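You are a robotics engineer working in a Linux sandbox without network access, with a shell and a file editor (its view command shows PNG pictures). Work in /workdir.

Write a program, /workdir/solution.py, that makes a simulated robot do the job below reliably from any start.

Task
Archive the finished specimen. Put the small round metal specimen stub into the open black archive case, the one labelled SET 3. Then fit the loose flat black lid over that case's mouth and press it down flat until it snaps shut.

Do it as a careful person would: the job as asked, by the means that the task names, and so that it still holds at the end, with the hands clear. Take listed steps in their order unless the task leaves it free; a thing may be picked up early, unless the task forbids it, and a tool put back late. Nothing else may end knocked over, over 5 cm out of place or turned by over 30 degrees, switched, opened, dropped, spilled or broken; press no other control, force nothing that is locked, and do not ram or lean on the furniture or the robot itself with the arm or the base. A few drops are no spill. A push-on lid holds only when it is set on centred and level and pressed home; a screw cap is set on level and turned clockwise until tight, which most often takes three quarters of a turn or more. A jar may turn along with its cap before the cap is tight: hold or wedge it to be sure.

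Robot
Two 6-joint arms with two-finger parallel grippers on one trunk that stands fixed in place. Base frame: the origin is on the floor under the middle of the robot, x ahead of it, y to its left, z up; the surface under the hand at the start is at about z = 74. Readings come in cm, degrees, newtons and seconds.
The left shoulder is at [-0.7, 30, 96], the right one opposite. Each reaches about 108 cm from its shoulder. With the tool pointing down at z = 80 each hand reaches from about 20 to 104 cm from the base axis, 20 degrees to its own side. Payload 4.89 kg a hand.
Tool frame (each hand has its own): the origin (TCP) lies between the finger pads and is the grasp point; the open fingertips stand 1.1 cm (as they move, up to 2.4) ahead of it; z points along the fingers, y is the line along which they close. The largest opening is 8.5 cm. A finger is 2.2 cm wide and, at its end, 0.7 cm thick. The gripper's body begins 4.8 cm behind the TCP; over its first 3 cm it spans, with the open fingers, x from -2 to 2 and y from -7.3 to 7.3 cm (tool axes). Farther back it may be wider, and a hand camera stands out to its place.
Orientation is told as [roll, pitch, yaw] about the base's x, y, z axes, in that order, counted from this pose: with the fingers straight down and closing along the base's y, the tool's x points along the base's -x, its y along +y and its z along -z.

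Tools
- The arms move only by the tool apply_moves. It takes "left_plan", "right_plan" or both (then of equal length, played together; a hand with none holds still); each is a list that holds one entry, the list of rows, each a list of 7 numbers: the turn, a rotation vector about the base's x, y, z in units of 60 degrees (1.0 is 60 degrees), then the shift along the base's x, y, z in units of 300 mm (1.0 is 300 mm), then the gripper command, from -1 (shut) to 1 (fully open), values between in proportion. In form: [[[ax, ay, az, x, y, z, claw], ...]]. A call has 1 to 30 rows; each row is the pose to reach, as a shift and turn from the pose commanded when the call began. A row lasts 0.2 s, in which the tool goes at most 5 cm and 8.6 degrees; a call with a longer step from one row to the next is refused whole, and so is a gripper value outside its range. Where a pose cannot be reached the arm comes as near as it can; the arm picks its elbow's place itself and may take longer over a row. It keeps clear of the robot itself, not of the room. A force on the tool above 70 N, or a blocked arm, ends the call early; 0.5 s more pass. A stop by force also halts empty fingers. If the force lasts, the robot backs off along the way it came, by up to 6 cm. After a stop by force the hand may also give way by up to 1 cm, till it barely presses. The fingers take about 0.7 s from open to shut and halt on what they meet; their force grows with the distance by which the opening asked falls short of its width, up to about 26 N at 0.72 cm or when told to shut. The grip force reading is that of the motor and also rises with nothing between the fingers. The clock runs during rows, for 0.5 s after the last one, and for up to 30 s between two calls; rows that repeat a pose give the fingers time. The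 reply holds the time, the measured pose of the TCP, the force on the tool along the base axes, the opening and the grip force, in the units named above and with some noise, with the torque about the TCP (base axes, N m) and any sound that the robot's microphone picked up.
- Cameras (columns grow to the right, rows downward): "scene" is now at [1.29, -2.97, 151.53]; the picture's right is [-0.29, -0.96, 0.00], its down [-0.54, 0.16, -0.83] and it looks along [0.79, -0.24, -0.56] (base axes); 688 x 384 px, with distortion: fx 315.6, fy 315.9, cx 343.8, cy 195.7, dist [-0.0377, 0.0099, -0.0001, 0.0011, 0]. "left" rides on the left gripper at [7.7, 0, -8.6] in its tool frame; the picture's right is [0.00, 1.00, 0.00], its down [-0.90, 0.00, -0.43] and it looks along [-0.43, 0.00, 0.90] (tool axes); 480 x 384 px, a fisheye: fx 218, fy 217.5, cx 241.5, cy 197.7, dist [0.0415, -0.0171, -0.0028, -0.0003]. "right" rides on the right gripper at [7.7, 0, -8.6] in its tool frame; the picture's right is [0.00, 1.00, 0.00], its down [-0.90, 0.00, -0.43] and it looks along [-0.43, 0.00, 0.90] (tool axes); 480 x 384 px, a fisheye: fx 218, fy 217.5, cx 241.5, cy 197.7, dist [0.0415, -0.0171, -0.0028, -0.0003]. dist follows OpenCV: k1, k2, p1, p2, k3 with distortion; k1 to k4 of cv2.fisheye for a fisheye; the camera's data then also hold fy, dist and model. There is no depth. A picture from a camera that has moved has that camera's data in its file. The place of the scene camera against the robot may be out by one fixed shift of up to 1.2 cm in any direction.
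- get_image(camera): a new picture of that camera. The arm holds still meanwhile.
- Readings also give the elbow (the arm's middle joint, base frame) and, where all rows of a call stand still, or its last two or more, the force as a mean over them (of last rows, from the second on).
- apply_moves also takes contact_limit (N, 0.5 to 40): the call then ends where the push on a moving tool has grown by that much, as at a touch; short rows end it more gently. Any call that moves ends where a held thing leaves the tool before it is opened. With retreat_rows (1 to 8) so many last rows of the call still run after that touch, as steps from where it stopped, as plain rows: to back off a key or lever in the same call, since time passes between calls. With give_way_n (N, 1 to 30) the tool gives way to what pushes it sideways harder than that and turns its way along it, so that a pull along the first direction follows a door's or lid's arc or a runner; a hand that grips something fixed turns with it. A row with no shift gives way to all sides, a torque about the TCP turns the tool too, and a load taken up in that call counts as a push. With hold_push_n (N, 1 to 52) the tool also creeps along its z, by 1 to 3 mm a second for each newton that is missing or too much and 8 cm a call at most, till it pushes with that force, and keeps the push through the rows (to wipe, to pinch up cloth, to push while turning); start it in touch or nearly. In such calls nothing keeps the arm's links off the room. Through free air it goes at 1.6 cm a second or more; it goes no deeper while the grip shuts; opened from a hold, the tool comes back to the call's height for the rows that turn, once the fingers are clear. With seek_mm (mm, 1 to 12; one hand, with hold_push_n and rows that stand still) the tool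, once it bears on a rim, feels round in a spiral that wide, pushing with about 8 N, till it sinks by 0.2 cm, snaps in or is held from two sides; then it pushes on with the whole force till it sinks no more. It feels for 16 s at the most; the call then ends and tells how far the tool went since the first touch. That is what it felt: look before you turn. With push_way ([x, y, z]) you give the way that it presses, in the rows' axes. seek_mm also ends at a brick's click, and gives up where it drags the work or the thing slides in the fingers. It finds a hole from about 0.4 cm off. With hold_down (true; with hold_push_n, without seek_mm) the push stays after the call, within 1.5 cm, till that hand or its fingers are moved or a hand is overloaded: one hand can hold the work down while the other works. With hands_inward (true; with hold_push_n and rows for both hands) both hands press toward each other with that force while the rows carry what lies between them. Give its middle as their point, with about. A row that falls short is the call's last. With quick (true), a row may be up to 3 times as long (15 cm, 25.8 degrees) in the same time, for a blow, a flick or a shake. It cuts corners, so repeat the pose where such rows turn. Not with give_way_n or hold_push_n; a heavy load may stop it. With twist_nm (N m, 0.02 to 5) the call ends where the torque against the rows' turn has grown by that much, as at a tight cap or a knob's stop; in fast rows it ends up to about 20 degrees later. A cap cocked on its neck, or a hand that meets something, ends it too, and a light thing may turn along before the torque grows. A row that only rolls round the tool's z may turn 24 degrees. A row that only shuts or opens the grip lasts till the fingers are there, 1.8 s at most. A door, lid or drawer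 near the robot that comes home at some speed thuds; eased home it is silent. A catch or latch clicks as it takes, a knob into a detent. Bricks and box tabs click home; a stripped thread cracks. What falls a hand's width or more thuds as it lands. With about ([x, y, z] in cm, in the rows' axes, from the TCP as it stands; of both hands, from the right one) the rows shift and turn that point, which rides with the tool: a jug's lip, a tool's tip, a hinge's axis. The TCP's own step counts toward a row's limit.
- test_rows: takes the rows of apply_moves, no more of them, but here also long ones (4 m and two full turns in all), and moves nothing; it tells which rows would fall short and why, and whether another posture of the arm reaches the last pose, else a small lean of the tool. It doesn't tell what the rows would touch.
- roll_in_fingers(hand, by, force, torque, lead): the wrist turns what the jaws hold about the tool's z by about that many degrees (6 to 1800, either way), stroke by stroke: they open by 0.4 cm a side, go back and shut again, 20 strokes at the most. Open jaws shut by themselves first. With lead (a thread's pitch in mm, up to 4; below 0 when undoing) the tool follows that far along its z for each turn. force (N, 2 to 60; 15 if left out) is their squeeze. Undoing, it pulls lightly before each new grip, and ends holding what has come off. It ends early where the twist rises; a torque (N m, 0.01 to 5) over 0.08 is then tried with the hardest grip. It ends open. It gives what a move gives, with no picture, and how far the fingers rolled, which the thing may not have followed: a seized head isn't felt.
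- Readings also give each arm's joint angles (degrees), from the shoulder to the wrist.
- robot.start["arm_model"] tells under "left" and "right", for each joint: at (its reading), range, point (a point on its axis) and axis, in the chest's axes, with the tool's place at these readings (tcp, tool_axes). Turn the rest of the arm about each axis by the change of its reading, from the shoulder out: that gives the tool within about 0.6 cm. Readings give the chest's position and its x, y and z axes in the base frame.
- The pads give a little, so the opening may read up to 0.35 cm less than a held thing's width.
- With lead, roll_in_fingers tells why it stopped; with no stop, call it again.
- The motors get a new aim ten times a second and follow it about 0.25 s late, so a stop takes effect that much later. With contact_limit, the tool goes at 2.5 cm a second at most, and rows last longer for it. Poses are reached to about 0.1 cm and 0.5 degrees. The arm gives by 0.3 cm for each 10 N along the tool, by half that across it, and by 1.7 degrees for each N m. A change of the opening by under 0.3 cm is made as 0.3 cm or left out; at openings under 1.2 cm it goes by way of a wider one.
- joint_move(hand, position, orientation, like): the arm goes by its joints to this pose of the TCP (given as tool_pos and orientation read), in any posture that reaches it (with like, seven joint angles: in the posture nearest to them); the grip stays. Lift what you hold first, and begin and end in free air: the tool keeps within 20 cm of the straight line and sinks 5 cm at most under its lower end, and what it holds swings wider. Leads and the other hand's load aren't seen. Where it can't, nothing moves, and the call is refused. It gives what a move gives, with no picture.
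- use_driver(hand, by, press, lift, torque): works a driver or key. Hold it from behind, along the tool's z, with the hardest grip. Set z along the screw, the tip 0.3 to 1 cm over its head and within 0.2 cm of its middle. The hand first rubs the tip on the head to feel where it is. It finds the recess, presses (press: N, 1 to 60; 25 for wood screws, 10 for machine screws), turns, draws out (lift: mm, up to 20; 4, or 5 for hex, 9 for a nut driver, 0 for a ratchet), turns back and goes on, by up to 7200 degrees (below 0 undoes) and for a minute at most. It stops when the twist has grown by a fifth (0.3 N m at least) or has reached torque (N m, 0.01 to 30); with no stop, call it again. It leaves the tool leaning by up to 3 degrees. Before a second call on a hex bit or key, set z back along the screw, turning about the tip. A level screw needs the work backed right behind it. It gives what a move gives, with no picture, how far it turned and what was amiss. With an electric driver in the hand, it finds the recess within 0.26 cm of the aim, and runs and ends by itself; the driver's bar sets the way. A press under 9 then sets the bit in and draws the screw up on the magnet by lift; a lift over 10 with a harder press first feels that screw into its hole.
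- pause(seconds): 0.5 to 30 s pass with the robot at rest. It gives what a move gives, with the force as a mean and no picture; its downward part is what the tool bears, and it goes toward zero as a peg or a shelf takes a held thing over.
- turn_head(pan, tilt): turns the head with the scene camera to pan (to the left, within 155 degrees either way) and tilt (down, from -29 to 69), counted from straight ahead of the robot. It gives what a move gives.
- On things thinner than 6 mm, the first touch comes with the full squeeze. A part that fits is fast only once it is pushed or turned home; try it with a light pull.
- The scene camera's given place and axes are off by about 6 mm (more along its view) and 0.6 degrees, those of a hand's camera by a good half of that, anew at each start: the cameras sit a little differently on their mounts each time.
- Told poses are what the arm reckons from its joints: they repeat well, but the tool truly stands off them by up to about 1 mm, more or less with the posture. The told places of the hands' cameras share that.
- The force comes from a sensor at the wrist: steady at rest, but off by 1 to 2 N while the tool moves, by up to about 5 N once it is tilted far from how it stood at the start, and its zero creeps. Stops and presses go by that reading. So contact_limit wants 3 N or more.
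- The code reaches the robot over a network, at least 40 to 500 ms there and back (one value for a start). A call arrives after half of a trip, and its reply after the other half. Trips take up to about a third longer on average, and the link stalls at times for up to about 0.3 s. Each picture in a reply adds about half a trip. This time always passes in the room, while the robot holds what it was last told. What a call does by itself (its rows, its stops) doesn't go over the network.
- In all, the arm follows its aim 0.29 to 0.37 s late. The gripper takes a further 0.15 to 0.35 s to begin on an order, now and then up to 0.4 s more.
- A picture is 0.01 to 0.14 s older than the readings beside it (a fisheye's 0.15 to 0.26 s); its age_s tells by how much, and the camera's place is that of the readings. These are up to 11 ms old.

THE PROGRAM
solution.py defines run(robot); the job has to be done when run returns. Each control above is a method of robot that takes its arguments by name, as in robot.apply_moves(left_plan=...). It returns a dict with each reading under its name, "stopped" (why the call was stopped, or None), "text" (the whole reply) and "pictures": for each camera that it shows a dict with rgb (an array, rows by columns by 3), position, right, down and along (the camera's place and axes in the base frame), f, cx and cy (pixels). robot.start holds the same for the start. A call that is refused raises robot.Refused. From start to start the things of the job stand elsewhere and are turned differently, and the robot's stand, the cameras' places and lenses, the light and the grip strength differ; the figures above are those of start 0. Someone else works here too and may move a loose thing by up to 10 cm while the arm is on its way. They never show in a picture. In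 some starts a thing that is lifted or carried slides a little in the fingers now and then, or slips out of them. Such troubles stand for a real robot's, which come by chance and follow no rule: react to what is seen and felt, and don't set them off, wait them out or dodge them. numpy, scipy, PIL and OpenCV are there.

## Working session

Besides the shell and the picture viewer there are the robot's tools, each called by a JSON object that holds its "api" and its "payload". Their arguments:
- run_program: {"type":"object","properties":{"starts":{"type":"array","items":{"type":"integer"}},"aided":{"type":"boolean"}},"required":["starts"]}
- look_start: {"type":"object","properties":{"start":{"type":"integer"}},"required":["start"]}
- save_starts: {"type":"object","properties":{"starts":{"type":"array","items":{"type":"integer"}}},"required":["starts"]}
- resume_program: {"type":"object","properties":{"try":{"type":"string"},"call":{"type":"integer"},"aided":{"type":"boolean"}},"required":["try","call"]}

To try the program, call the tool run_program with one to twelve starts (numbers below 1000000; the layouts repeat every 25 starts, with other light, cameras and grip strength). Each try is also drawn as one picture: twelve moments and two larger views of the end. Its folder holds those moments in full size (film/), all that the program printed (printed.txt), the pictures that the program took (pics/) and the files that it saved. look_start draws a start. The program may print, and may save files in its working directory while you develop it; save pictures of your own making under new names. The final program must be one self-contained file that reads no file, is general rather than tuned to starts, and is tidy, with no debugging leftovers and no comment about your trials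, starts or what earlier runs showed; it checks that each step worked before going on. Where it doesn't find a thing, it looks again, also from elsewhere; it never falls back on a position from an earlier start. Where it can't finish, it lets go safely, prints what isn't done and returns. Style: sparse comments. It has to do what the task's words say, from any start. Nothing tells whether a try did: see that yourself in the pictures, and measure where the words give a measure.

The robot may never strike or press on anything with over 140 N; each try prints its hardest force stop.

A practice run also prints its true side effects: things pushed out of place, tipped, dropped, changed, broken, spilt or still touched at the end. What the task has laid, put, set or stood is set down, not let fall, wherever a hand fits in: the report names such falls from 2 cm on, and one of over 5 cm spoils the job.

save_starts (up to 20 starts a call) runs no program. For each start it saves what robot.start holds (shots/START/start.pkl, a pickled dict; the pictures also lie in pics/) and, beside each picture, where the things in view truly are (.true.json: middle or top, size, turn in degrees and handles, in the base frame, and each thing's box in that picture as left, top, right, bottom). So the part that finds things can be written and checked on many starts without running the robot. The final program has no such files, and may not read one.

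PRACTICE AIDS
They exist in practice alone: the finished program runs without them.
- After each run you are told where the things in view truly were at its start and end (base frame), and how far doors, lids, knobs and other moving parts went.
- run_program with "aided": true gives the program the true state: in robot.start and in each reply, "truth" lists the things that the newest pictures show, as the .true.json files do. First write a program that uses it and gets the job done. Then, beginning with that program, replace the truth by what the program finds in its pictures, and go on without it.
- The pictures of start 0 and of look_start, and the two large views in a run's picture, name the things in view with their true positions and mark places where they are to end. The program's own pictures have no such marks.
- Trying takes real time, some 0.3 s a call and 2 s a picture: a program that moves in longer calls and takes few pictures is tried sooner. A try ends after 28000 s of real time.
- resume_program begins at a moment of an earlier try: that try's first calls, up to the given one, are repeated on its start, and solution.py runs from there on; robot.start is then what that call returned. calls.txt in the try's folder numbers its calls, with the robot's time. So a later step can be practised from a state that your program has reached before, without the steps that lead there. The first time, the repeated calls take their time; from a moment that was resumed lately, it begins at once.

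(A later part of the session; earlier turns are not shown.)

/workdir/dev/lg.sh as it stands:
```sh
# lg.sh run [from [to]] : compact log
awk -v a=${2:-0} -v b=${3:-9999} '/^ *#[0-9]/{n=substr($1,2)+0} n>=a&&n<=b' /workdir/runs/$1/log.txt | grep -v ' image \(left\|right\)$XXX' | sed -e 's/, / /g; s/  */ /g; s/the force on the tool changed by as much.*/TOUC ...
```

```bash
cd /workdir/dev; bash lg.sh 029_start5 0 110; echo ------; bash lg.sh 029_start10 20 100
```

```text
 #1 image scene
 #2 image left
 #3 image right
 #4 t2.9 l [53.65 16.42 120.02] [-0.1 0.0 0.1] w8.52 g0.1 F[-0.2 0.2 0.1] 
 #5 t5.9 l [75.36 30.47 113.02] [-0.1 0.0 0.1] w8.52 g0.0 F[0.1 0.4 -0.1] 
 #6 image left
 #7 t9.4 r [61.38 -5.52 116.06] [0.0 0.0 0.0] w8.52 g0.0 F[0.3 -0.4 0.0] 
 #8 image right
 #9 t12.1 r [71.4 -20.53 115.88] [0.0 0.0 0.0] w8.52 g0.0 F[0.0 -0.2 0.4] 
 #10 image right
bench [ 49.46 -27.99 0.2 ] 0.39 case [ 82.45 -23.88 92.4 0. 0. -7.3 ] lid [59.39 -5.95 78.1 0. 0. 0.2 ] 0.72
spot stub [67.76 17.49 74.9 ] 0.68
 #11 t18.5 r [85.39 -24.29 105.49] [0.1 0.2 -7.0] w8.52 g0.1 F[-0.4 0.0 0.5] 
 #12 image right
into [ 82.45 -24.6 92.4 -0. 0. -5.98]
 #13 t23.9 r [83.97 -26.37 110.37] [-0.1 -0.2 -95.8] w8.52 g0.1 F[0.0 0.1 -0.1] 
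 #14 t25.3 r [81.99 -29.61 110.4] [-0.1 -0.1 -96.3] w8.52 g0.1 F[0.0 0.3 0.1] 
 #15 image right
 #16 t27.2 r [81.41 -23.8 110.41] [-0.1 -0.3 -96.2] w8.52 g0.1 F[0.2 -0.1 -0.1] 
 #17 t32.0 r [82.27 -21.73 107.92] [0.1 0.1 -6.1] w8.52 g0.1 F[0.1 -0.4 0.1] 
 #18 t36.8 r [82.92 -19.63 105.36] [0.0 0.2 84.1] w8.52 g0.1 F[-0.1 -0.5 0.0] 
 #19 image right
 #20 t42.1 r [85.68 -12.94 99.42] [-0.1 -0.1 -6.0] w8.52 g0.0 F[-0.2 -0.6 0.4] 
 #21 image right
calibrated 4 [ 82.39 -24.13 92.4 -0. 0. -6.18] [ 0.15 -0.21 -0.48 -0.09 0.68 0.4 ]
bench [ 49.24 -27.1 0.09]
 #22 t46.3 r [61.28 -21.03 116.03] [0.3 0.1 -0.2] w8.52 g0.0 F[-0.1 -0.3 -0.1] 
 #23 t48.1 l [75.32 30.49 113.02] [0.0 -0.1 0.1] w5.24 g0.1 F[-0.3 -0.1 -0.2] 
 #24 t53.9 l [67.79 19.98 82.36] [0.1 -19.8 -90.0] w5.24 g0.0 F[0.4 1.3 0.1] 
 #25 image left
ring [67.8 17.29 74.9 ] [ 0.06 0.46 -0.08]
 #26 t55.5 l [67.79 19.04 80.21] [0.1 -20.3 -90.0] w5.24 g0.1 F[0.6 1.3 0.1] 
 #27 t58.3 l [67.73 17.7 76.72] [-0.1 -19.8 -89.9] w5.24 g0.0 F[0.4 0.5 -0.2] CL 
 #28 t60.1 l [67.75 17.71 76.69] [-0.1 -19.8 -89.9] w2.44 g34.2 F[0.2 1.0 -0.1] 
 #29 t61.3 l [67.83 17.74 78.27] [0.0 -19.8 -89.9] w2.44 g34.5 F[0.6 1.3 -0.3] 
 #30 t63.1 l [57.13 18.49 78.29] [-0.2 -20.4 -90.3] w2.44 g34.6 F[0.9 1.1 -0.2] 
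 #31 t66.8 l [57.13 18.34 76.68] [0.1 -19.8 -89.9] w2.44 g35.2 F[0.5 1.4 0.7] CL row 15  TOUCH
 #32 t68.5 pause r [61.27 -21.02 116.03] [0.2 0.1 -0.2] w8.52 g0.0 F[-0.1 0.0 0.1] ['seconds'] 
 #33 t70.1 l [57.14 18.34 76.68] [0.1 -19.8 -89.9] w4.4 g0.1 F[0.3 1.3 0.0] 
 #34 t71.7 l [57.15 20.43 82.31] [0.1 -19.8 -89.9] w4.4 g0.1 F[0.5 1.2 -0.5] 
 #35 t77.5 l [61.19 44.88 114.01] [0.0 -0.3 0.0] w4.4 g0.1 F[-0.5 -0.3 0.2] 
 #36 t79.3 r [61.26 -21.03 116.03] [0.2 0.1 -0.2] w5.24 g0.0 F[-0.4 -0.1 -0.3] 
 #37 t84.1 r [54.65 17.94 82.39] [0.0 -19.9 -0.2] w5.24 g0.0 F[0.4 0.2 -0.6] 
 #38 image right
ring [57.11 18.01 74.9 ] [ 0.15 -0.21 -0.48]
 #39 t85.7 r [55.41 17.97 80.16] [0.1 -19.9 0.3] w5.24 g0.0 F[0.1 0.1 -0.5] 
 #40 t88.5 r [56.7 18.02 76.76] [0.1 -19.9 -0.2] w5.24 g0.1 F[0.2 0.2 -0.7] CL 
 #41 t90.3 r [56.69 18.0 76.74] [0.1 -20.0 -0.2] w2.44 g34.5 F[0.4 0.1 -0.7] 
 #42 t91.7 r [56.62 17.96 78.25] [0.1 -20.0 -0.2] w2.44 g34.8 F[0.2 0.0 -1.5] 
insertion [ 80.75 -24.56 91.98 12. -8. -96.18]
 #43 t94.2 r [56.9 8.38 80.76] [0.0 -20.3 0.0] w0.0 g28.2 F[-0.1 0.0 -0.8] row 5  the held thing left the tool; the commanded pose is now the measured one 
 #44 t96.0 pause r [56.92 8.39 80.74] [-0.1 -20.3 0.0] w0.0 g27.9 F[0.5 0.5 -1.1] ['seconds'] 
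LOST stub [ 8.43 35.47 78.86]
MISHAP the stub slipped out of the right hand
 #45 t98.2 r [56.92 8.39 80.74] [-0.1 -20.3 0.0] w8.52 g0.0 F[0.4 0.5 -1.1] 
 #46 t100.8 r [57.15 6.91 100.0] [-0.1 -20.3 0.0] w8.52 g0.2 F[0.4 0.5 -1.2] 
 #47 t102.8 r [57.62 8.37 100.02] [0.1 -0.1 -0.1] w8.52 g0.0 F[-0.6 -0.3 0.0] 
 #48 image right
spot stub [56.56 14.77 74.9 ] 0.86
 #49 t107.4 r [57.62 8.37 100.04] [0.1 -0.1 -0.1] w5.2 g0.0 F[-0.4 -0.5 0.0] 
 #50 t109.4 r [56.87 9.66 99.97] [-0.2 -20.0 0.3] w5.2 g0.0 F[0.1 0.0 -0.7] 
 #51 t111.8 r [54.09 14.77 82.46] [0.1 -19.8 0.1] w5.2 g0.1 F[0.6 0.1 -0.6] 
 #52 image right
ring [56.52 14.69 74.9 ] [ 0.15 -0.21 -0.48]
 #53 t113.4 r [54.85 14.73 80.11] [0.2 -20.1 -0.3] w5.2 g0.1 F[0.2 0.3 -0.4] 
 #54 t116.2 r [56.07 14.63 76.8] [0.2 -20.1 -0.3] w5.2 g0.0 F[0.2 0.2 -0.6] CL 
 #55 t118.0 r [56.08 14.63 76.81] [0.1 -20.2 -0.2] w2.44 g34.9 F[0.1 0.3 -0.7] 
 #56 t119.2 r [56.06 14.69 78.22] [-0.1 -19.7 0.4] w2.44 g34.8 F[0.4 0.2 -0.9] 
insertion [ 80.75 -24.56 91.98 12. -8. -96.18]
 #57 t122.4 r [57.21 0.88 82.76] [0.0 -19.7 0.4] w2.44 g34.9 F[0.1 0.6 -0.9] 
 #58 t128.4 r [64.17 -18.01 82.61] [-0.2 0.0 -96.5] w2.44 g34.5 F[-0.4 0.0 -0.5] 
 #59 t130.6 r [70.09 -20.16 98.93] [11.7 -8.0 -96.1] w0.0 g28.1 F[0.1 -0.3 -0.4] row 8  the held thing left the tool; the commanded pose is now the measured one thud
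 #60 t132.3 pause r [70.09 -20.15 98.89] [11.7 -8.0 -96.1] w0.0 g28.1 F[-0.1 -0.1 -0.6] ['seconds'] 
LOST stub [21.24 6.6 96.95]
MISHAP the stub slipped out of the right hand
 #61 t134.3 r [70.09 -20.15 98.89] [11.7 -8.0 -96.1] w8.48 g0.1 F[-0.4 -0.1 -0.6] 
 #62 t140.3 r [70.44 -20.45 100.05] [-0.2 0.0 0.2] w8.48 g0.1 F[-0.2 -0.1 -0.2] 
 #63 image right
spot stub [66.21 1.79 74.9 ] 0.19
 #64 t145.7 r [63.21 -23.11 111.96] [0.3 -0.1 0.1] w8.48 g0.2 F[-0.2 0.0 -0.3] 
 #65 image right
spot stub [ 76.15 -15.61 74.9 ] 0.15
 #66 t151.1 r [79.29 -19.07 111.99] [0.2 0.2 0.1] w8.48 g0.0 F[-0.6 -0.5 0.3] 
 #67 image right
spot stub [51.79 1.11 74.9 ] 0.17
 #68 t156.9 r [61.15 -5.09 110.04] [-0.3 0.0 0.1] w8.48 g0.1 F[-0.3 -0.4 -0.1] 
 #69 image right
spot stub [66.33 48.93 74.9 ] 0.19
 #70 t162.5 r [54.18 12.94 104.0] [-0.3 0.0 0.1] w8.48 g0.1 F[-0.1 -0.3 0.1] 
 #71 image right
spot stub [66.09 49.08 74.9 ] 0.17
 #72 t169.1 r [61.21 -21.09 116.05] [0.2 -0.1 0.1] w8.48 g0.0 F[-0.2 0.2 -0.1] 
 #73 t171.3 l [61.2 44.88 113.99] [0.0 -0.3 0.0] w8.52 g0.1 F[-0.3 0.3 0.4] 
 #74 t173.7 l [59.11 28.89 104.02] [0.1 -0.3 0.0] w8.52 g0.0 F[-0.4 -0.2 0.4] 
 #75 image left
spot stub [59.1 48.6 74.9] 0.17
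 #76 t179.1 l [75.13 30.99 113.0] [-0.1 0.3 0.0] w8.52 g0.0 F[-1.2 -0.9 0.1] 
 #77 image left
spot stub [64.44 43.76 74.9 ] 0.16
 #78 t185.2 l [71.15 56.94 110.04] [-0.1 0.2 0.0] w8.52 g0.0 F[-0.1 -0.4 0.2] 
 #79 image left
spot stub [51.85 41.86 74.9 ] 0.19
 #80 t190.4 l [61.12 44.85 113.94] [0.1 -0.3 0.5] w8.52 g0.1 F[-0.3 -0.8 0.2] 
 #81 t192.2 r [61.21 -21.07 116.05] [0.1 -0.1 0.1] w5.2 g0.0 F[-0.3 -0.1 -0.5] 
 #82 t198.6 r [49.5 41.24 82.32] [0.2 -20.0 14.8] w5.2 g0.0 F[0.4 0.4 -0.9] 
 #83 image right
ring None [ 0.15 -0.21 -0.48]
spot stub [52.01 47.79 74.9 ] 0.13
MISHAP the stub is not where it was seen
 #84 t205.7 r [61.25 -21.12 116.05] [0.1 0.0 0.1] w5.2 g0.1 F[0.1 0.0 -0.3] 
 #85 t208.1 l [51.84 41.88 100.02] [0.0 -0.2 0.0] w8.52 g0.1 F[-0.8 -0.4 0.8] 
 #86 image left
spot stub [66.17 49.63 74.9 ] 0.17
 #87 t213.2 l [59.08 28.93 104.02] [0.2 0.0 0.0] w8.52 g0.1 F[0.3 -0.6 0.3] 
 #88 image left
spot stub [54.12 -5.16 79. ] 0.18
 #89 t219.7 l [71.18 56.96 110.03] [-0.1 0.0 0.0] w8.52 g0.0 F[-0.6 -0.6 0.0] 
 #90 image left
spot stub [51.98 40.16 74.9 ] 0.17
 #91 t225.6 l [75.15 30.83 112.97] [0.0 0.0 0.0] w8.52 g0.1 F[-0.5 -0.7 -0.1] 
 #92 image left
spot stub [67.04 49.57 74.9 ] 0.2
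 #93 t231.1 l [61.15 44.99 113.99] [0.1 0.3 0.5] w8.52 g0.2 F[0.1 -0.4 0.5] 
 #94 t232.7 r [61.25 -21.1 116.04] [0.1 0.0 0.1] w8.48 g0.0 F[-0.2 0.3 -0.3] 
 #95 t236.6 r [54.1 12.9 103.95] [0.0 0.0 0.1] w8.48 g0.1 F[-0.3 -0.5 -0.2] 
 #96 image right
spot stub [66.14 49.11 74.9 ] 0.16
 #97 t242.2 r [61.22 -5.12 110.01] [0.1 0.0 0.1] w8.48 g0.0 F[-0.5 -0.2 -0.4] 
 #98 image right
spot stub [66.36 48.85 74.9 ] 0.18
 #99 t247.9 r [63.25 -23.05 112.0] [0.1 0.0 0.1] w8.48 g0.1 F[-0.4 -0.1 -0.1] 
 #100 image right
spot stub [55.94 22.6 74.9 ] 0.14
 #101 t253.1 r [79.19 -19.04 111.96] [0.0 0.1 0.1] w8.48 g0.1 F[-0.6 -0.6 0.0] 
 #102 image right
spot stub [51.78 1.06 74.9 ] 0.18
 #103 t258.5 r [61.21 -21.12 116.1] [-0.4 -0.2 0.1] w8.48 g0.1 F[0.1 0.1 -0.2] 
 #104 t260.3 l [61.15 44.99 113.98] [0.1 0.4 0.5] w5.24 g0.1 F[-0.3 -0.4 0.2] 
 #105 t263.7 l [67.06 49.58 82.57] [0.2 0.1 0.0] w5.24 g0.0 F[-0.2 -0.6 0.3] 
 #106 image left
ring None [ 0.06 0.46 -0.08]
spot stub [71.42 50.45 74.9 ] 0.15
MISHAP the stub is not where it was seen
 #107 t266.3 l [67.05 49.58 82.59] [-0.3 -0.1 0.0] w8.52 g0.1 F[-0.1 -0.3 0.6] 
 #108 t268.7 l [66.97 49.53 99.96] [0.2 0.0 0.0] w8.52 g0.0 F[-0.7 -0.3 0.2] 
 #109 image left
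spot stub [51.71 43.81 74.9 ] 0.18
 #110 t273.7 l [71.1 56.94 109.96] [0.2 0.0 0.0] w8.52 g0.0 F[0.0 -0.2 -0.1] 
------
 #20 t39.9 r [66.3 -31.14 116.0] [0.1 -0.1 1.0] w8.53 g0.1 F[0.4 0.4 -0.2] 
 #21 t41.5 l [82.22 21.44 112.99] [-0.3 0.0 1.0] w5.25 g0.0 F[-0.4 0.1 -0.3] 
 #22 t46.0 l [72.94 10.71 82.42] [0.5 -19.9 -60.0] w5.25 g0.1 F[-0.2 -0.4 0.2] 
 #23 image left
ring [74.52 8.69 74.9 ] [-0.02 0.21 -0.03]
 #24 t47.2 l [73.73 10.1 80.1] [-0.1 -20.1 -59.8] w5.25 g0.0 F[-0.2 -0.4 0.0] 
 #25 t49.7 l [74.23 9.16 76.79] [-0.1 -20.0 -59.8] w5.25 g0.0 F[-0.7 -0.7 0.2] CL 
 #26 t51.5 l [74.23 9.18 76.79] [-0.1 -20.0 -60.0] w0.0 g35.2 F[-0.7 -0.4 0.3] 
 #27 t53.4 l [74.23 9.18 76.78] [-0.1 -20.0 -60.0] w5.25 g0.2 F[-0.5 -0.5 0.2] 
MISHAP the left hand missed the stub
 #28 t54.9 l [72.97 10.68 82.38] [-0.1 -20.1 -60.0] w5.25 g0.0 F[-0.1 -0.4 -0.1] 
 #29 image left
ring None [-0.02 0.21 -0.03]
spot stub [67.41 8.21 74.9 ] 0.54
 #30 t59.9 l [65.29 34.87 114.04] [0.3 0.2 1.0] w5.25 g0.1 F[-0.6 -0.4 -0.4] 
 #31 t61.5 r [66.32 -31.13 115.99] [0.0 -0.1 1.0] w5.25 g0.0 F[0.3 0.0 -0.2] 
 #32 t64.3 r [56.9 -9.25 116.0] [0.0 -0.1 1.0] w5.25 g0.0 F[0.4 -0.1 -0.2] 
 #33 t68.2 r [64.22 10.02 81.96] [0.2 -30.0 -30.4] w5.25 g0.0 F[-0.3 0.8 1.4] 
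 #34 image right
ring [67.31 8.09 74.9 ] [-0.15 0.13 0.61]
 #35 t69.4 r [65.23 9.32 79.92] [-0.3 -30.1 -29.6] w5.25 g0.1 F[-0.2 0.8 1.4] 
 #36 t72.0 r [66.69 8.37 76.78] [0.3 -29.9 -29.9] w5.25 g0.0 F[0.0 0.7 1.5] CL 
 #37 t73.7 r [66.69 8.37 76.78] [0.3 -30.0 -30.1] w2.44 g43.5 F[-0.3 1.1 1.1] 
 #38 t74.8 r [66.71 8.41 78.23] [-0.1 -30.1 -29.9] w2.44 g44.0 F[-0.4 0.4 0.6] 
insertion [ 79.64 -34.98 85.3 4. -4. -91.77]
 #39 t78.3 r [56.84 2.8 82.7] [-0.2 -30.1 -29.9] w2.44 g44.2 F[0.1 0.8 0.7] 
 #40 t83.2 r [65.24 -26.23 82.66] [0.1 0.1 -92.0] w2.44 g44.1 F[0.4 0.0 -0.4] 
 #41 t85.3 r [74.19 -26.97 99.33] [0.0 0.0 -92.0] w0.0 g32.5 F[0.3 -0.3 -0.2] row 8  the held thing left the tool; the commanded pose is now the measured one thud
 #42 t86.8 pause r [74.21 -26.97 99.32] [0.1 0.0 -92.0] w0.0 g32.2 F[0.4 0.0 -0.2] ['seconds'] 
LOST stub [19.97 10.05 97.32]
MISHAP the stub slipped out of the right hand
 #43 t88.7 r [74.21 -26.97 99.31] [0.1 0.0 -92.0] w8.53 g0.1 F[0.0 -0.2 -0.5] 
 #44 t93.6 r [74.21 -26.97 100.04] [0.2 0.0 0.8] w8.53 g0.0 F[0.5 0.2 -0.4] 
 #45 image right
spot stub [ 73.91 -20.82 74.9 ] 0.55
MISHAP no hand can get at the stub
 #46 t97.8 r [73.93 -20.85 99.96] [-0.4 0.2 0.8] w8.53 g0.0 F[0.0 -0.5 0.1] 
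 #47 image right
spot stub [ 73.77 -20.7 74.9 ] 0.65
MISHAP no hand can get at the stub
 #48 image right
spot stub [72.71 -7.21 74.9 ] 0.2
 #49 t105.6 r [66.02 -15.09 110.03] [0.1 -0.2 1.3] w8.53 g0.1 F[0.4 -0.2 -0.1] 
 #50 image right
spot stub [72.24 -6.6 74.9 ] 0.29
 #51 t110.9 r [84.25 -28.92 111.99] [0.2 -0.1 0.8] w8.53 g0.0 F[0.2 0.2 -0.1] 
 #52 image right
spot stub [ 70.02 -15.4 79. ] 0.26
 #53 t115.8 r [68.37 -33.1 112.03] [-0.2 0.0 0.9] w8.53 g0.1 F[0.8 0.4 -0.1] 
 #54 image right
spot stub [ 66.54 -16.73 79. ] 0.18
 #55 t122.2 r [58.73 2.75 103.98] [-0.2 0.0 0.9] w8.53 g0.1 F[0.4 -0.2 0.0] 
 #56 image right
spot stub [ 66.28 -15.44 79. ] 0.25
 #57 t128.8 r [66.3 -31.13 115.96] [0.1 0.0 0.9] w8.53 g0.0 F[0.3 0.5 -0.5] 
 #58 t130.5 l [65.3 34.85 114.03] [0.3 0.2 0.9] w8.53 g0.0 F[-0.6 -0.2 -0.1] 
 #59 t132.8 l [63.51 18.73 104.03] [-0.1 0.1 0.9] w8.53 g0.0 F[-0.7 -0.2 0.0] 
 #60 image left
spot stub [ 66.63 -14.99 79. ] 0.22
 #61 t137.8 l [79.48 21.18 112.98] [-0.1 0.1 0.9] w8.53 g0.0 F[-0.9 -0.2 -0.3] 
 #62 image left
spot stub [68.48 35.59 74.9 ] 0.17
 #63 t143.3 l [75.13 46.98 110.06] [0.3 -0.1 1.0] w8.53 g0.1 F[-0.9 -0.3 -0.1] 
 #64 image left
spot stub [67.27 39.46 74.9 ] 0.19
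MISHAP no hand can get at the stub
 #65 t148.2 l [65.27 34.81 113.94] [0.0 -0.1 1.0] w8.53 g0.1 F[-0.6 -0.1 0.1] 
 #66 t151.1 r [72.27 -6.59 107.04] [0.0 0.0 0.9] w8.53 g0.1 F[0.1 -0.2 0.0] 
 #67 image right
spot stub [ 66.72 -16.17 79. ] 0.22
 #68 t155.6 r [66.0 -15.19 110.02] [0.1 -0.1 0.9] w8.53 g0.2 F[0.2 0.1 -0.1] 
 #69 image right
spot stub [72.13 -6.82 74.9 ] 0.26
 #70 t160.8 r [58.79 2.77 103.92] [0.0 0.0 0.9] w8.53 g0.0 F[0.6 -0.3 0.2] 
 #71 image right
spot stub [ 66.31 -15.4 79. ] 0.27
 #72 t167.7 r [84.33 -28.87 112.01] [0.1 0.0 0.9] w8.53 g0.0 F[0.2 -0.1 -0.2] 
 #73 image right
spot stub [ 69.99 -15.48 79. ] 0.26
 #74 t172.8 r [68.35 -33.17 112.06] [0.1 -0.1 0.9] w8.53 g0.1 F[0.3 -0.4 -0.3] 
 #75 image right
spot stub [72.83 -7.16 74.9 ] 0.23
 #76 t176.8 r [66.31 -31.15 115.99] [0.1 0.2 0.9] w8.53 g0.1 F[0.5 0.0 -0.1] 
 #77 t179.1 l [63.53 18.82 104.0] [0.0 0.0 0.9] w8.53 g0.1 F[-0.2 0.2 0.4] 
 #78 image left
spot stub [ 66.64 -15. 79. ] 0.26
 #79 t184.1 l [79.46 21.09 112.99] [-0.1 0.0 0.9] w8.53 g0.0 F[-0.4 -0.2 -0.1] 
 #80 image left
spot stub [56.26 32.22 74.9 ] 0.17
 #81 t189.7 l [75.12 46.99 110.03] [-0.1 -0.1 0.9] w8.53 g0.1 F[-0.7 -0.5 0.4] 
 #82 image left
spot stub [68.56 34.17 74.9 ] 0.2
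 #83 t194.5 l [65.29 34.81 114.05] [0.3 0.2 0.9] w8.53 g0.0 F[-0.8 -0.2 0.4] 
 #84 t196.2 r [66.31 -31.17 115.96] [0.1 0.3 0.9] w5.25 g0.1 F[0.4 -0.2 -0.5] 
 #85 t199.6 r [63.72 -15.35 86.53] [0.0 -19.7 -0.3] w5.25 g0.1 F[0.0 0.1 0.3] 
 #86 image right
ring None [-0.15 0.13 0.61]
spot stub [ 67.84 -15.79 79. ] 0.32
 #87 t201.5 r [65.41 -15.73 86.48] [-0.2 -20.1 0.2] w5.25 g0.0 F[-0.3 0.5 0.1] 
 #88 image right
ring None [-0.15 0.13 0.61]
spot stub [ 68.13 -15.75 79. ] 0.32
 #89 t203.2 r [66.43 -15.78 84.25] [0.2 -20.2 -0.4] w5.25 g0.0 F[-0.3 0.3 0.1] 
 #90 t205.9 r [67.66 -15.76 80.92] [-0.3 -20.0 0.3] w5.25 g0.0 F[-0.2 0.6 0.2] CL 
 #91 t207.8 r [67.63 -15.74 80.82] [-0.3 -20.0 0.3] w0.0 g35.2 F[-0.3 0.3 0.4] 
 #92 t209.6 r [67.66 -15.75 80.88] [-0.3 -20.0 0.3] w5.25 g0.2 F[-0.2 0.8 0.2] 
MISHAP the right hand missed the stub
 #93 t211.1 r [65.27 -15.78 86.5] [0.2 -20.2 0.1] w5.25 g0.2 F[-0.1 0.5 -0.2] 
 #94 t212.2 r [65.65 -15.73 86.51] [0.0 -19.6 -0.3] w5.25 g0.2 F[-0.4 0.6 0.4] 
 #95 image right
ring None [-0.15 0.13 0.61]
spot stub [ 68.07 -15.74 79. ] 0.33
 #96 t213.9 r [66.33 -15.76 84.21] [-0.2 -20.1 0.3] w5.25 g0.0 F[0.1 0.1 0.2] 
 #97 t216.6 r [67.65 -15.74 80.92] [0.3 -20.2 -0.3] w5.25 g0.0 F[0.2 0.8 0.2] CL 
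 #98 t218.5 r [67.64 -15.74 80.92] [0.3 -20.2 -0.3] w0.0 g34.1 F[-0.2 0.5 0.6] 
 #99 t220.3 r [67.64 -15.74 80.92] [0.3 -20.2 -0.3] w5.19 g0.1 F[0.0 0.9 0.4] 
MISHAP the right hand missed the stub
 #100 t221.8 r [65.58 -15.76 86.42] [-0.2 -20.1 0.3] w5.19 g0.2 F[-0.4 0.4 -0.2] 
```

```bash
cd /workdir/dev; for r in 019 022 024 028; do python3 sm.py $r | cut -c1-260; done; ls -la /workdir/runs/029_start*/rec.pkl; df -h /workdir | tail -1; nproc
```

```text
019_start0 !the hand is not in the case's mouth; !the hand is not in the case's mouth; !the hand is not in the case's mouth; !the hand is not in the case's mouth; !the hand is not in the case's mouth
019_start1 seat [ 0.04 0.04 -0.09 -0.02 0.28 -0.14]; snap 20.8
019_start2 SLIP#24 l 4.6s 27cm; SLIP#56 r 18.0s 68cm; !the right hand missed the stub; !the right hand missed the stub; !the right hand missed the stub
019_start3 !the right hand missed the stub; seat [ 0.02 0.04 -0.1 0.22 -0.02 -0.05]; snap 22.9
019_start4 SLIP#58 r 3.8s 14cm; SLIP#72 r 1.6s 3cm; seat [-0.01 -0.04 -0.06 0. 0.08 0.12]; snap 21.5
019_start5 SLIP#41 r 4.5s 11cm; !the stub is not where it was seen; !the stub is not where it was seen; !the stub is not where it was seen; !the stub is not where it was seen
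022_start0 !the left hand missed the stub; seat [ 0.01 -0.04 0.1 -0.21 -0.08 -0.3 ]; !the lid did not snap; !the case was not seen beside the lid; !the case was not seen beside the lid; !the case was not seen beside the lid; !the case was not seen beside the l
022_start2 SLIP#47 r 17.5s 68cm stub [23.72 6.98 87.11]; SLIP#60 r 2.9s 10cm lid [ 9.47 22.04 87.47]; seat [-0.01 0. -0.06 0.18 0.16 0.06]; snap 33.8
022_start5 !the lid's place in the hand was not seen; !the lid's place in the hand was not seen; !the lid's place in the hand was not seen; !the lid's place in the hand was not seen; !the lid's place in the hand was not seen; !the lid's place in the hand was n
022_start6 seat [ 0.02 0.02 0.58 0.06 0.09 -0.31]; snap 19.5
022_start7 seat [-0.02 0.02 -0.02 -0.23 -0.18 0.08]; snap 31.7
022_start8 seat [ 0.02 0. -0.03 -0.1 -0.07 -0.05]; snap 22.8
022_start9 seat [-0.01 0.03 -0.09 -0.14 -0.11 -0.06]; snap 21.8
022_start10 SLIP#72 r 9.1s 48cm lid [22.89 6.98 96.31]; !the lid is not where it was seen; !the lid is not where it was seen; !the right arm was stopped on its way; !the lid is not where it was seen; !the right arm was stopped on its way; !the lid is not where
022_start12 !the left hand missed the stub; !the stub is not where it was seen; !the lid's place in the hand was not seen; !the lid's place in the hand was not seen; !the lid's place in the hand was not seen; !the lid's place in the hand was not seen; !the lid
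022_start13 SLIP#42 r 9.9s 42cm stub [ 9.68 10.21 97.93]; !the right arm did not get where it was sent; SLIP#58 r 8.8s 26cm stub [13.78 13.78 97.91]; !the stub is not where it was seen; !the stub is not where it was seen; !the stub is not where it was seen; se
024_start0 seat [ 0.08 0.02 0.15 0.2 -0.01 -0.27]; snap 34.5
024_start5 seat [ 0.04 -0.08 -0.06 0. 0.07 0.18]; !the lid does not lie square on the case; seat [ 0.04 0.02 -0.01 0. 0.08 -0.02]; !the lid does not lie square on the case; SLIP#116 r 4.5s 12cm lid [ 33.02 9.93 100.85]; !the lid is not where it was seen; !the 
024_start6 seat [ 0.04 0.06 0.15 0. 0.28 -0.01]; snap 34.3
024_start10 SLIP#28 l 2.8s 14cm stub [ 8.03 45.15 76.58]; SLIP#43 r 5.6s 18cm stub [ 6.53 29.74 80.8 ]; SLIP#91 r 10.8s 41cm stub [13.82 10.71 85.98]; SLIP#107 r 15.1s 34cm stub [23.88 2.73 97.25]; !no hand can get at the stub; !no hand can get at the stub; !n
024_start12 seat [ 0.02 -0.03 0.09 -0.1 0.44 0.04]; snap 33.5
024_start16 seat [ 0.06 -0.02 0.09 0. -0.11 -0.22]; snap 33.2
024_start20 seat [-0.01 0.05 0.09 -0.1 0.14 -0.36]; snap 34.3
024_start23 seat [ 0.02 0. 0.14 -0. 0. -0.09]; snap 35.5
028_start0 !the hand is not in the case's mouth; !the hand is not in the case's mouth; !the hand is not in the case's mouth; !the hand is not in the case's mouth; !the hand is not in the case's mouth; !the hand is not in the case's mouth; !the hand is not in t
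028_start2 !the left hand missed the stub; seat [ 0.03 0.01 0.01 0.1 -0.1 0.05]; !the right hand missed the lid; !the hand has no room to take the lid; !the hand has no room to take the lid; !the hand has no room to take the lid; !the hand has no room to take 
028_start5 SLIP#44 r 8.3s 32cm stub [12.51 15.8 80.71]; seat [-0.03 -0.05 1.32 -0.2 -0. 0.04]; !the right hand missed the lid; !the hand has no room to take the lid; !the hand has no room to take the lid; !the hand has no room to take the lid; !the hand has no
028_start10 !the left hand missed the stub; !the stub is not where it was seen; seat [ 0.04 0.02 0.87 -0.1 -0. -0.12]; !the lid did not snap; !the lid did not snap; !the lid did not snap; !the lid did not snap; !the right hand missed the lid; !the lid is not w
028_start13 !the left hand missed the stub; seat [-0.04 0.02 1.1 0.1 -0.1 -0. ]; !the lid did not snap; !the lid did not snap; !the lid did not snap; !the lid did not snap; !the lid did not snap; !the lid did not snap; !the lid did not snap; !the lid did not s
028_start16 !the right hand missed the stub; seat [ 0.05 -0. 0.01 -0.2 0.1 0.03]; !the lid did not snap; !the lid did not snap; !the lid did not snap; !the lid did not snap; !the lid did not snap; !the lid did not snap; !the lid did not snap; !the lid did not 
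-rw-r--r-- 1 agent agent 12845724 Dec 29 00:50 /workdir/runs/029_start0/rec.pkl
-rw-r--r-- 1 agent agent 37836479 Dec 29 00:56 /workdir/runs/029_start10/rec.pkl
-rw-r--r-- 1 agent agent 13419747 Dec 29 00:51 /workdir/runs/029_start13/rec.pkl
-rw-r--r-- 1 agent agent 12846688 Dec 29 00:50 /workdir/runs/029_start16/rec.pkl
-rw-r--r-- 1 agent agent 13977986 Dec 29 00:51 /workdir/runs/029_start2/rec.pkl
/dev/vda        252G  2.7G   79G   4% /
2
```

```bash
cd /workdir/dev; cat h.py; bash lg.sh 029_start13 36 80; bash lg.sh 029_start2 36 64
```

```text
exec(open('/workdir/dev/p1_vision.py').read()); exec(open('/workdir/dev/p2_model.py').read()); exec(open('/workdir/dev/p3_job.py').read())
from cam import truth, save
import pickle,time,re,glob
def log(*a): print(*a)
np.set_printoptions(precision=2,suppress=True,linewidth=200)
def rec(run): return pickle.load(open(f'/workdir/runs/{run}/rec.pkl','rb'))
def mount(run):
    m=re.search(r'calibrated.*\] \[(.*)\]',open(f'/workdir/runs/{run}/log.txt').read())
    return np.array(m.group(1).split(),float) if m else np.zeros(6)
def getview(run,c,r=None,cal=True):
    r=r or rec(run); k=c
    while r[k][0]=='get_image': k-=1
    s=r[k][2]; cam=r[c][1]['camera']; p=r[c][2]['pictures'][cam]
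    if cam=='scene': return View(p)
    v=View(p,np.array([*s[cam+'_tool_pos'],*s[cam+'_orientation']]),s[cam+'_width'])
    if cal and cam=='right': v.correct(mount(run))
    return v
def draw(view,faces,s=2,pts=None):
    im=cv2.resize((255*(view.lens['rgb']/255.)**.6).astype(np.uint8),None,fx=s,fy=s,interpolation=cv2.INTER_CUBIC)
    for f,col in zip(faces,((255,0,0),(0,255,0),(0,128,255))):
        if f is None: continue
        u,v,_=view.pixels(place(f,outline(0,0,0.7)[0]))
        for a,b in zip(u,v): cv2.circle(im,(int(a*s+s/2),int(b*s+s/2)),1,col,-1)
    return im
 #36 t76.6 r [50.93 13.06 80.15] [-0.1 -20.1 0.2] w5.25 g0.0 F[-0.5 -1.0 0.0] 
 #37 t79.4 r [52.11 13.01 76.76] [-0.1 -20.2 0.2] w5.25 g0.1 F[-0.9 -0.9 -0.2] CL 
 #38 t81.4 r [52.11 13.01 76.74] [-0.1 -20.2 0.2] w2.44 g42.2 F[-0.5 -1.3 0.1] 
 #39 t82.5 r [52.2 13.12 78.27] [-0.1 -19.7 0.2] w2.44 g41.2 F[-0.5 -0.5 -0.7] 
insertion [ 54.13 -25.2 85. 0. 0. -106.07]
 #40 t85.4 r [52.08 -0.3 81.73] [0.1 -19.8 -0.3] w0.0 g32.8 F[0.1 -0.3 -0.4] row 6  the held thing left the tool; the commanded pose is now the measured one 
 #41 t87.0 pause r [52.08 -0.3 81.74] [-0.1 -19.8 -0.3] w0.0 g33.0 F[-0.2 -0.1 -0.4] ['seconds'] 
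LOST stub [ 8.63 31.78 79.86]
MISHAP the stub slipped out of the right hand
 #42 t89.2 r [52.08 -0.3 81.74] [-0.1 -19.8 -0.3] w8.53 g0.0 F[-0.5 -0.5 -0.5] 
 #43 t91.6 r [52.12 1.87 100.03] [-0.1 -19.8 -0.2] w8.53 g0.1 F[0.1 -1.0 -0.9] 
 #44 t93.5 r [52.75 -0.26 100.01] [0.3 -0.2 -0.2] w8.53 g0.0 F[-0.2 0.5 -0.1] 
 #45 image right
spot stub [52.54 10.05 74.9 ] 0.85
 #46 t98.2 r [52.76 -0.27 100.0] [0.2 -0.2 -0.2] w5.25 g0.1 F[-0.1 0.2 -0.3] 
 #47 t100.8 r [52.12 1.9 99.95] [-0.1 -19.7 -14.8] w5.25 g0.1 F[0.1 -1.3 -0.6] 
 #48 t103.3 r [50.05 10.74 82.42] [-0.1 -20.1 -14.8] w5.25 g0.0 F[-0.1 -1.0 0.1] 
 #49 image right
ring [52.56 10.05 74.9 ] [ 0.13 0.42 -0.34]
 #50 t104.7 r [50.98 10.45 80.09] [-0.1 -20.1 -14.8] w5.25 g0.1 F[-0.7 -0.8 -0.1] 
 #51 t107.3 r [52.11 10.16 76.75] [0.2 -20.0 -15.3] w5.25 g0.0 F[0.1 -0.9 0.4] CL 
 #52 t109.1 r [52.11 10.15 76.78] [0.2 -20.0 -15.3] w2.44 g41.9 F[-0.3 -0.4 0.0] 
 #53 t110.2 r [52.1 10.14 78.23] [0.2 -20.0 -15.3] w2.44 g42.1 F[-0.2 -0.5 -1.2] 
insertion [ 54.13 -25.2 85. 0. 0. -106.07]
 #54 t113.2 r [52.09 -4.08 82.79] [0.2 -20.0 -15.3] w2.44 g42.4 F[-0.1 -0.2 -0.8] 
 #55 t119.0 r [53.17 -13.01 82.67] [-0.2 0.0 -105.8] w2.44 g41.5 F[-0.1 0.4 -0.3] 
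 #56 t121.4 r [53.75 -20.33 99.4] [0.0 0.2 -106.3] w2.44 g41.5 F[0.9 -0.5 -0.8] 
 #57 t122.7 r [54.09 -25.23 99.4] [0.2 -0.2 -105.8] w2.44 g42.4 F[0.2 0.5 -0.5] 
 #58 image right
case check [ 54.11 -25.23 92.4 -0. -0. -15.98]
 #59 t126.0 r [54.13 -25.2 93.89] [0.0 0.3 -106.3] w0.0 g30.5 F[0.4 -0.6 0.0] CL row 12  the held thing left the tool; the commanded pose is now the measured one thud
 #60 t127.7 pause r [54.13 -25.2 93.89] [0.0 0.3 -106.3] w0.0 g30.6 F[0.2 -0.4 0.2] ['seconds'] 
LOST stub [ 9.99 6.89 91.89]
MISHAP the stub slipped out of the right hand
 #61 t129.2 r [54.16 -25.19 99.4] [0.0 0.3 -106.3] w0.0 g30.3 F[0.3 -0.1 -0.9] 
 #62 t131.2 r [54.16 -25.18 99.41] [0.1 -0.1 -106.3] w8.53 g0.0 F[0.1 -0.3 -0.9] 
 #63 t136.2 r [57.0 -26.04 102.37] [-0.2 -0.1 -15.8] w8.53 g0.2 F[0.1 -0.1 -0.2] 
 #64 image right
into [ 54.14 -25.14 92.4 0. -0. -15.98]
 #65 t138.3 r [56.1 -16.53 102.42] [0.1 0.1 0.1] w8.53 g0.1 F[0.1 -0.5 -0.3] 
 #66 t140.7 r [55.62 -10.26 85.07] [0.2 0.1 0.1] w8.53 g0.0 F[0.0 -0.4 0.5] 
 #67 image right
lid [54.13 -9.98 78.1 -0. 0. -0.01] [ -4.18 14.57 -14.9 -0. 0. 15.97] 0.0
grip (array([ 0. 0. -1.18 0. 0. 0. ]) array([ 54.8 -22.83 93. 0. 0. -15.98])) 1.3
 #68 t142.5 r [54.09 -10.05 81.9] [-0.3 0.1 0.1] w8.53 g0.1 F[0.5 -0.3 0.4] 
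 #69 t143.7 r [54.13 -9.91 80.42] [0.3 0.0 -0.4] w8.53 g0.0 F[0.3 -0.5 0.5] 
 #70 t147.4 r [54.16 -9.97 76.93] [-0.3 0.1 0.1] w8.53 g0.0 F[0.0 -0.2 0.5] CL 
 #71 t149.8 r [54.14 -9.98 76.89] [-0.3 0.2 0.1] w7.16 g41.9 F[0.0 -0.1 0.3] 
 #72 t151.2 r [54.18 -10.0 80.39] [-0.2 0.1 0.1] w7.16 g41.0 F[0.5 -0.4 -0.9] 
 #73 t153.4 r [54.15 -10.0 96.83] [-0.2 0.1 0.1] w7.16 g41.6 F[0.3 -0.1 -1.2] 
 #74 t155.2 r [59.67 -13.23 96.79] [-0.1 0.0 -16.0] w7.16 g41.3 F[-0.2 0.0 -0.5] 
 #75 image right
side [ 54.19 -25.17 92.4 0. -0. -16.38]
 #76 t157.2 r [54.83 -22.83 96.26] [-0.1 0.0 -16.0] w7.16 g40.9 F[0.2 0.2 -0.2] 
 #77 t158.4 r [54.76 -22.82 94.81] [0.4 0.1 -16.0] w7.16 g41.1 F[0.1 -0.3 -0.1] 
 #78 t164.6 r [54.83 -22.91 91.85] [-0.1 0.2 -16.0] w7.16 g41.3 F[0.4 0.2 1.1] CL row 28  TOUCH
 #79 t166.2 pause r [54.83 -22.91 91.85] [-0.1 0.2 -16.0] w7.16 g41.2 F[0.1 0.3 1.2] ['seconds'] 
seat [ 0.02 -0.07 0.06 -0.1 0. -0.02]
 #80 t167.6 r [54.83 -22.91 91.85] [-0.1 0.2 -16.0] w7.6 g0.1 F[0.6 -0.2 0.3] 
 #36 t75.9 r [60.36 12.78 80.14] [0.4 -20.1 0.0] w5.25 g0.1 F[-0.4 -1.2 -0.2] 
 #37 t78.6 r [61.59 12.95 76.76] [-0.2 -20.0 0.1] w5.25 g0.1 F[-0.5 -0.6 -0.8] CL 
 #38 t80.3 r [61.58 12.95 76.77] [-0.2 -20.0 0.1] w2.43 g40.6 F[-0.8 -0.4 -0.7] 
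 #39 t81.4 r [61.55 12.89 78.25] [-0.2 -20.0 0.1] w2.43 g41.2 F[-0.2 -1.3 -1.9] 
insertion [ 77.74 -25.11 85. 0. 0. 81.03]
 #40 t84.3 r [61.99 -3.18 82.41] [0.0 -20.0 0.1] w0.0 g32.1 F[-0.7 -1.0 -1.2] row 7  the held thing left the tool; the commanded pose is now the measured one 
 #41 t85.8 pause r [62.0 -3.18 82.41] [-0.2 -20.0 0.1] w0.0 g32.0 F[-0.5 -0.4 -0.8] ['seconds'] 
LOST stub [ 8.71 28.99 80.53]
MISHAP the stub slipped out of the right hand
 #42 t88.0 r [62.0 -3.18 82.41] [-0.2 -20.0 0.1] w8.51 g0.1 F[-0.5 -0.6 -0.8] 
 #43 t90.3 r [62.67 -3.24 100.03] [0.4 -0.2 0.1] w8.51 g0.0 F[0.6 -0.7 -0.9] 
 #44 image right
spot stub [62.73 2.99 74.9 ] 0.79
 #45 t94.7 r [62.68 -3.23 100.02] [0.4 -0.2 0.1] w5.25 g0.2 F[0.9 -0.4 -0.6] 
 #46 t97.0 r [61.92 -1.95 100.05] [0.0 -29.9 0.2] w5.25 g0.1 F[0.1 -1.3 -0.6] 
 #47 t99.3 r [59.05 2.98 81.91] [-0.1 -29.8 -0.3] w5.25 g0.1 F[-0.4 -1.0 0.0] 
 #48 image right
ring [62.62 3.01 74.9 ] [ 0.05 -0.19 0.2 ]
 #49 t100.5 r [60.21 3.06 79.88] [-0.1 -29.8 0.2] w5.25 g0.1 F[-0.8 -1.6 -0.6] 
 #50 t103.2 r [61.93 2.96 76.79] [-0.3 -30.3 0.2] w5.25 g0.0 F[-0.9 -0.9 -1.9] CL 
 #51 t104.7 r [61.92 2.96 76.8] [0.2 -30.4 0.0] w2.43 g40.8 F[-1.1 -1.4 -0.1] 
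 #52 t105.8 r [61.94 3.06 78.26] [-0.2 -29.7 -0.3] w2.43 g40.5 F[-0.2 -0.9 -2.0] 
insertion [ 77.74 -25.11 85. 0. 0. 81.03]
 #53 t107.9 r [61.95 1.82 82.62] [-0.2 -29.7 -0.3] w2.43 g40.8 F[-0.4 -1.9 -2.0] 
 #54 t113.6 r [65.04 -15.25 82.73] [0.3 -0.3 81.2] w2.43 g40.8 F[-0.1 0.0 -0.2] 
 #55 t116.0 r [73.95 -16.1 99.4] [0.3 -0.3 81.2] w2.43 g40.5 F[0.0 -0.2 -1.0] 
 #56 t117.7 r [77.76 -25.15 99.39] [-0.1 0.2 81.2] w2.43 g41.0 F[-0.1 -0.5 -0.6] 
 #57 image right
case check [ 77.75 -25.09 92.4 -0. 0. -9.23]
 #58 t121.0 r [77.74 -25.15 93.96] [-0.1 -0.2 80.8] w2.43 g40.9 F[-0.1 -0.3 0.0] CL 
 #59 image right
 #60 t126.4 r [77.78 -25.1 84.93] [-0.1 -0.2 80.8] w2.43 g41.0 F[-0.4 -0.6 0.1] CL 
 #61 t127.9 r [77.78 -25.09 84.93] [0.0 0.3 80.8] w3.6 g0.0 F[0.1 -1.0 -0.1] 
 #62 t130.0 r [77.72 -25.06 99.49] [-0.1 -0.2 81.3] w3.6 g0.0 F[0.4 -0.6 -1.7] 
 #63 t131.9 r [77.73 -25.06 99.48] [-0.1 -0.2 81.3] w8.51 g0.1 F[0.4 -0.5 -1.7] 
 #64 t136.8 r [80.65 -25.62 102.36] [-0.1 -0.2 -8.9] w8.51 g0.0 F[0.0 -0.3 -0.4] 
```

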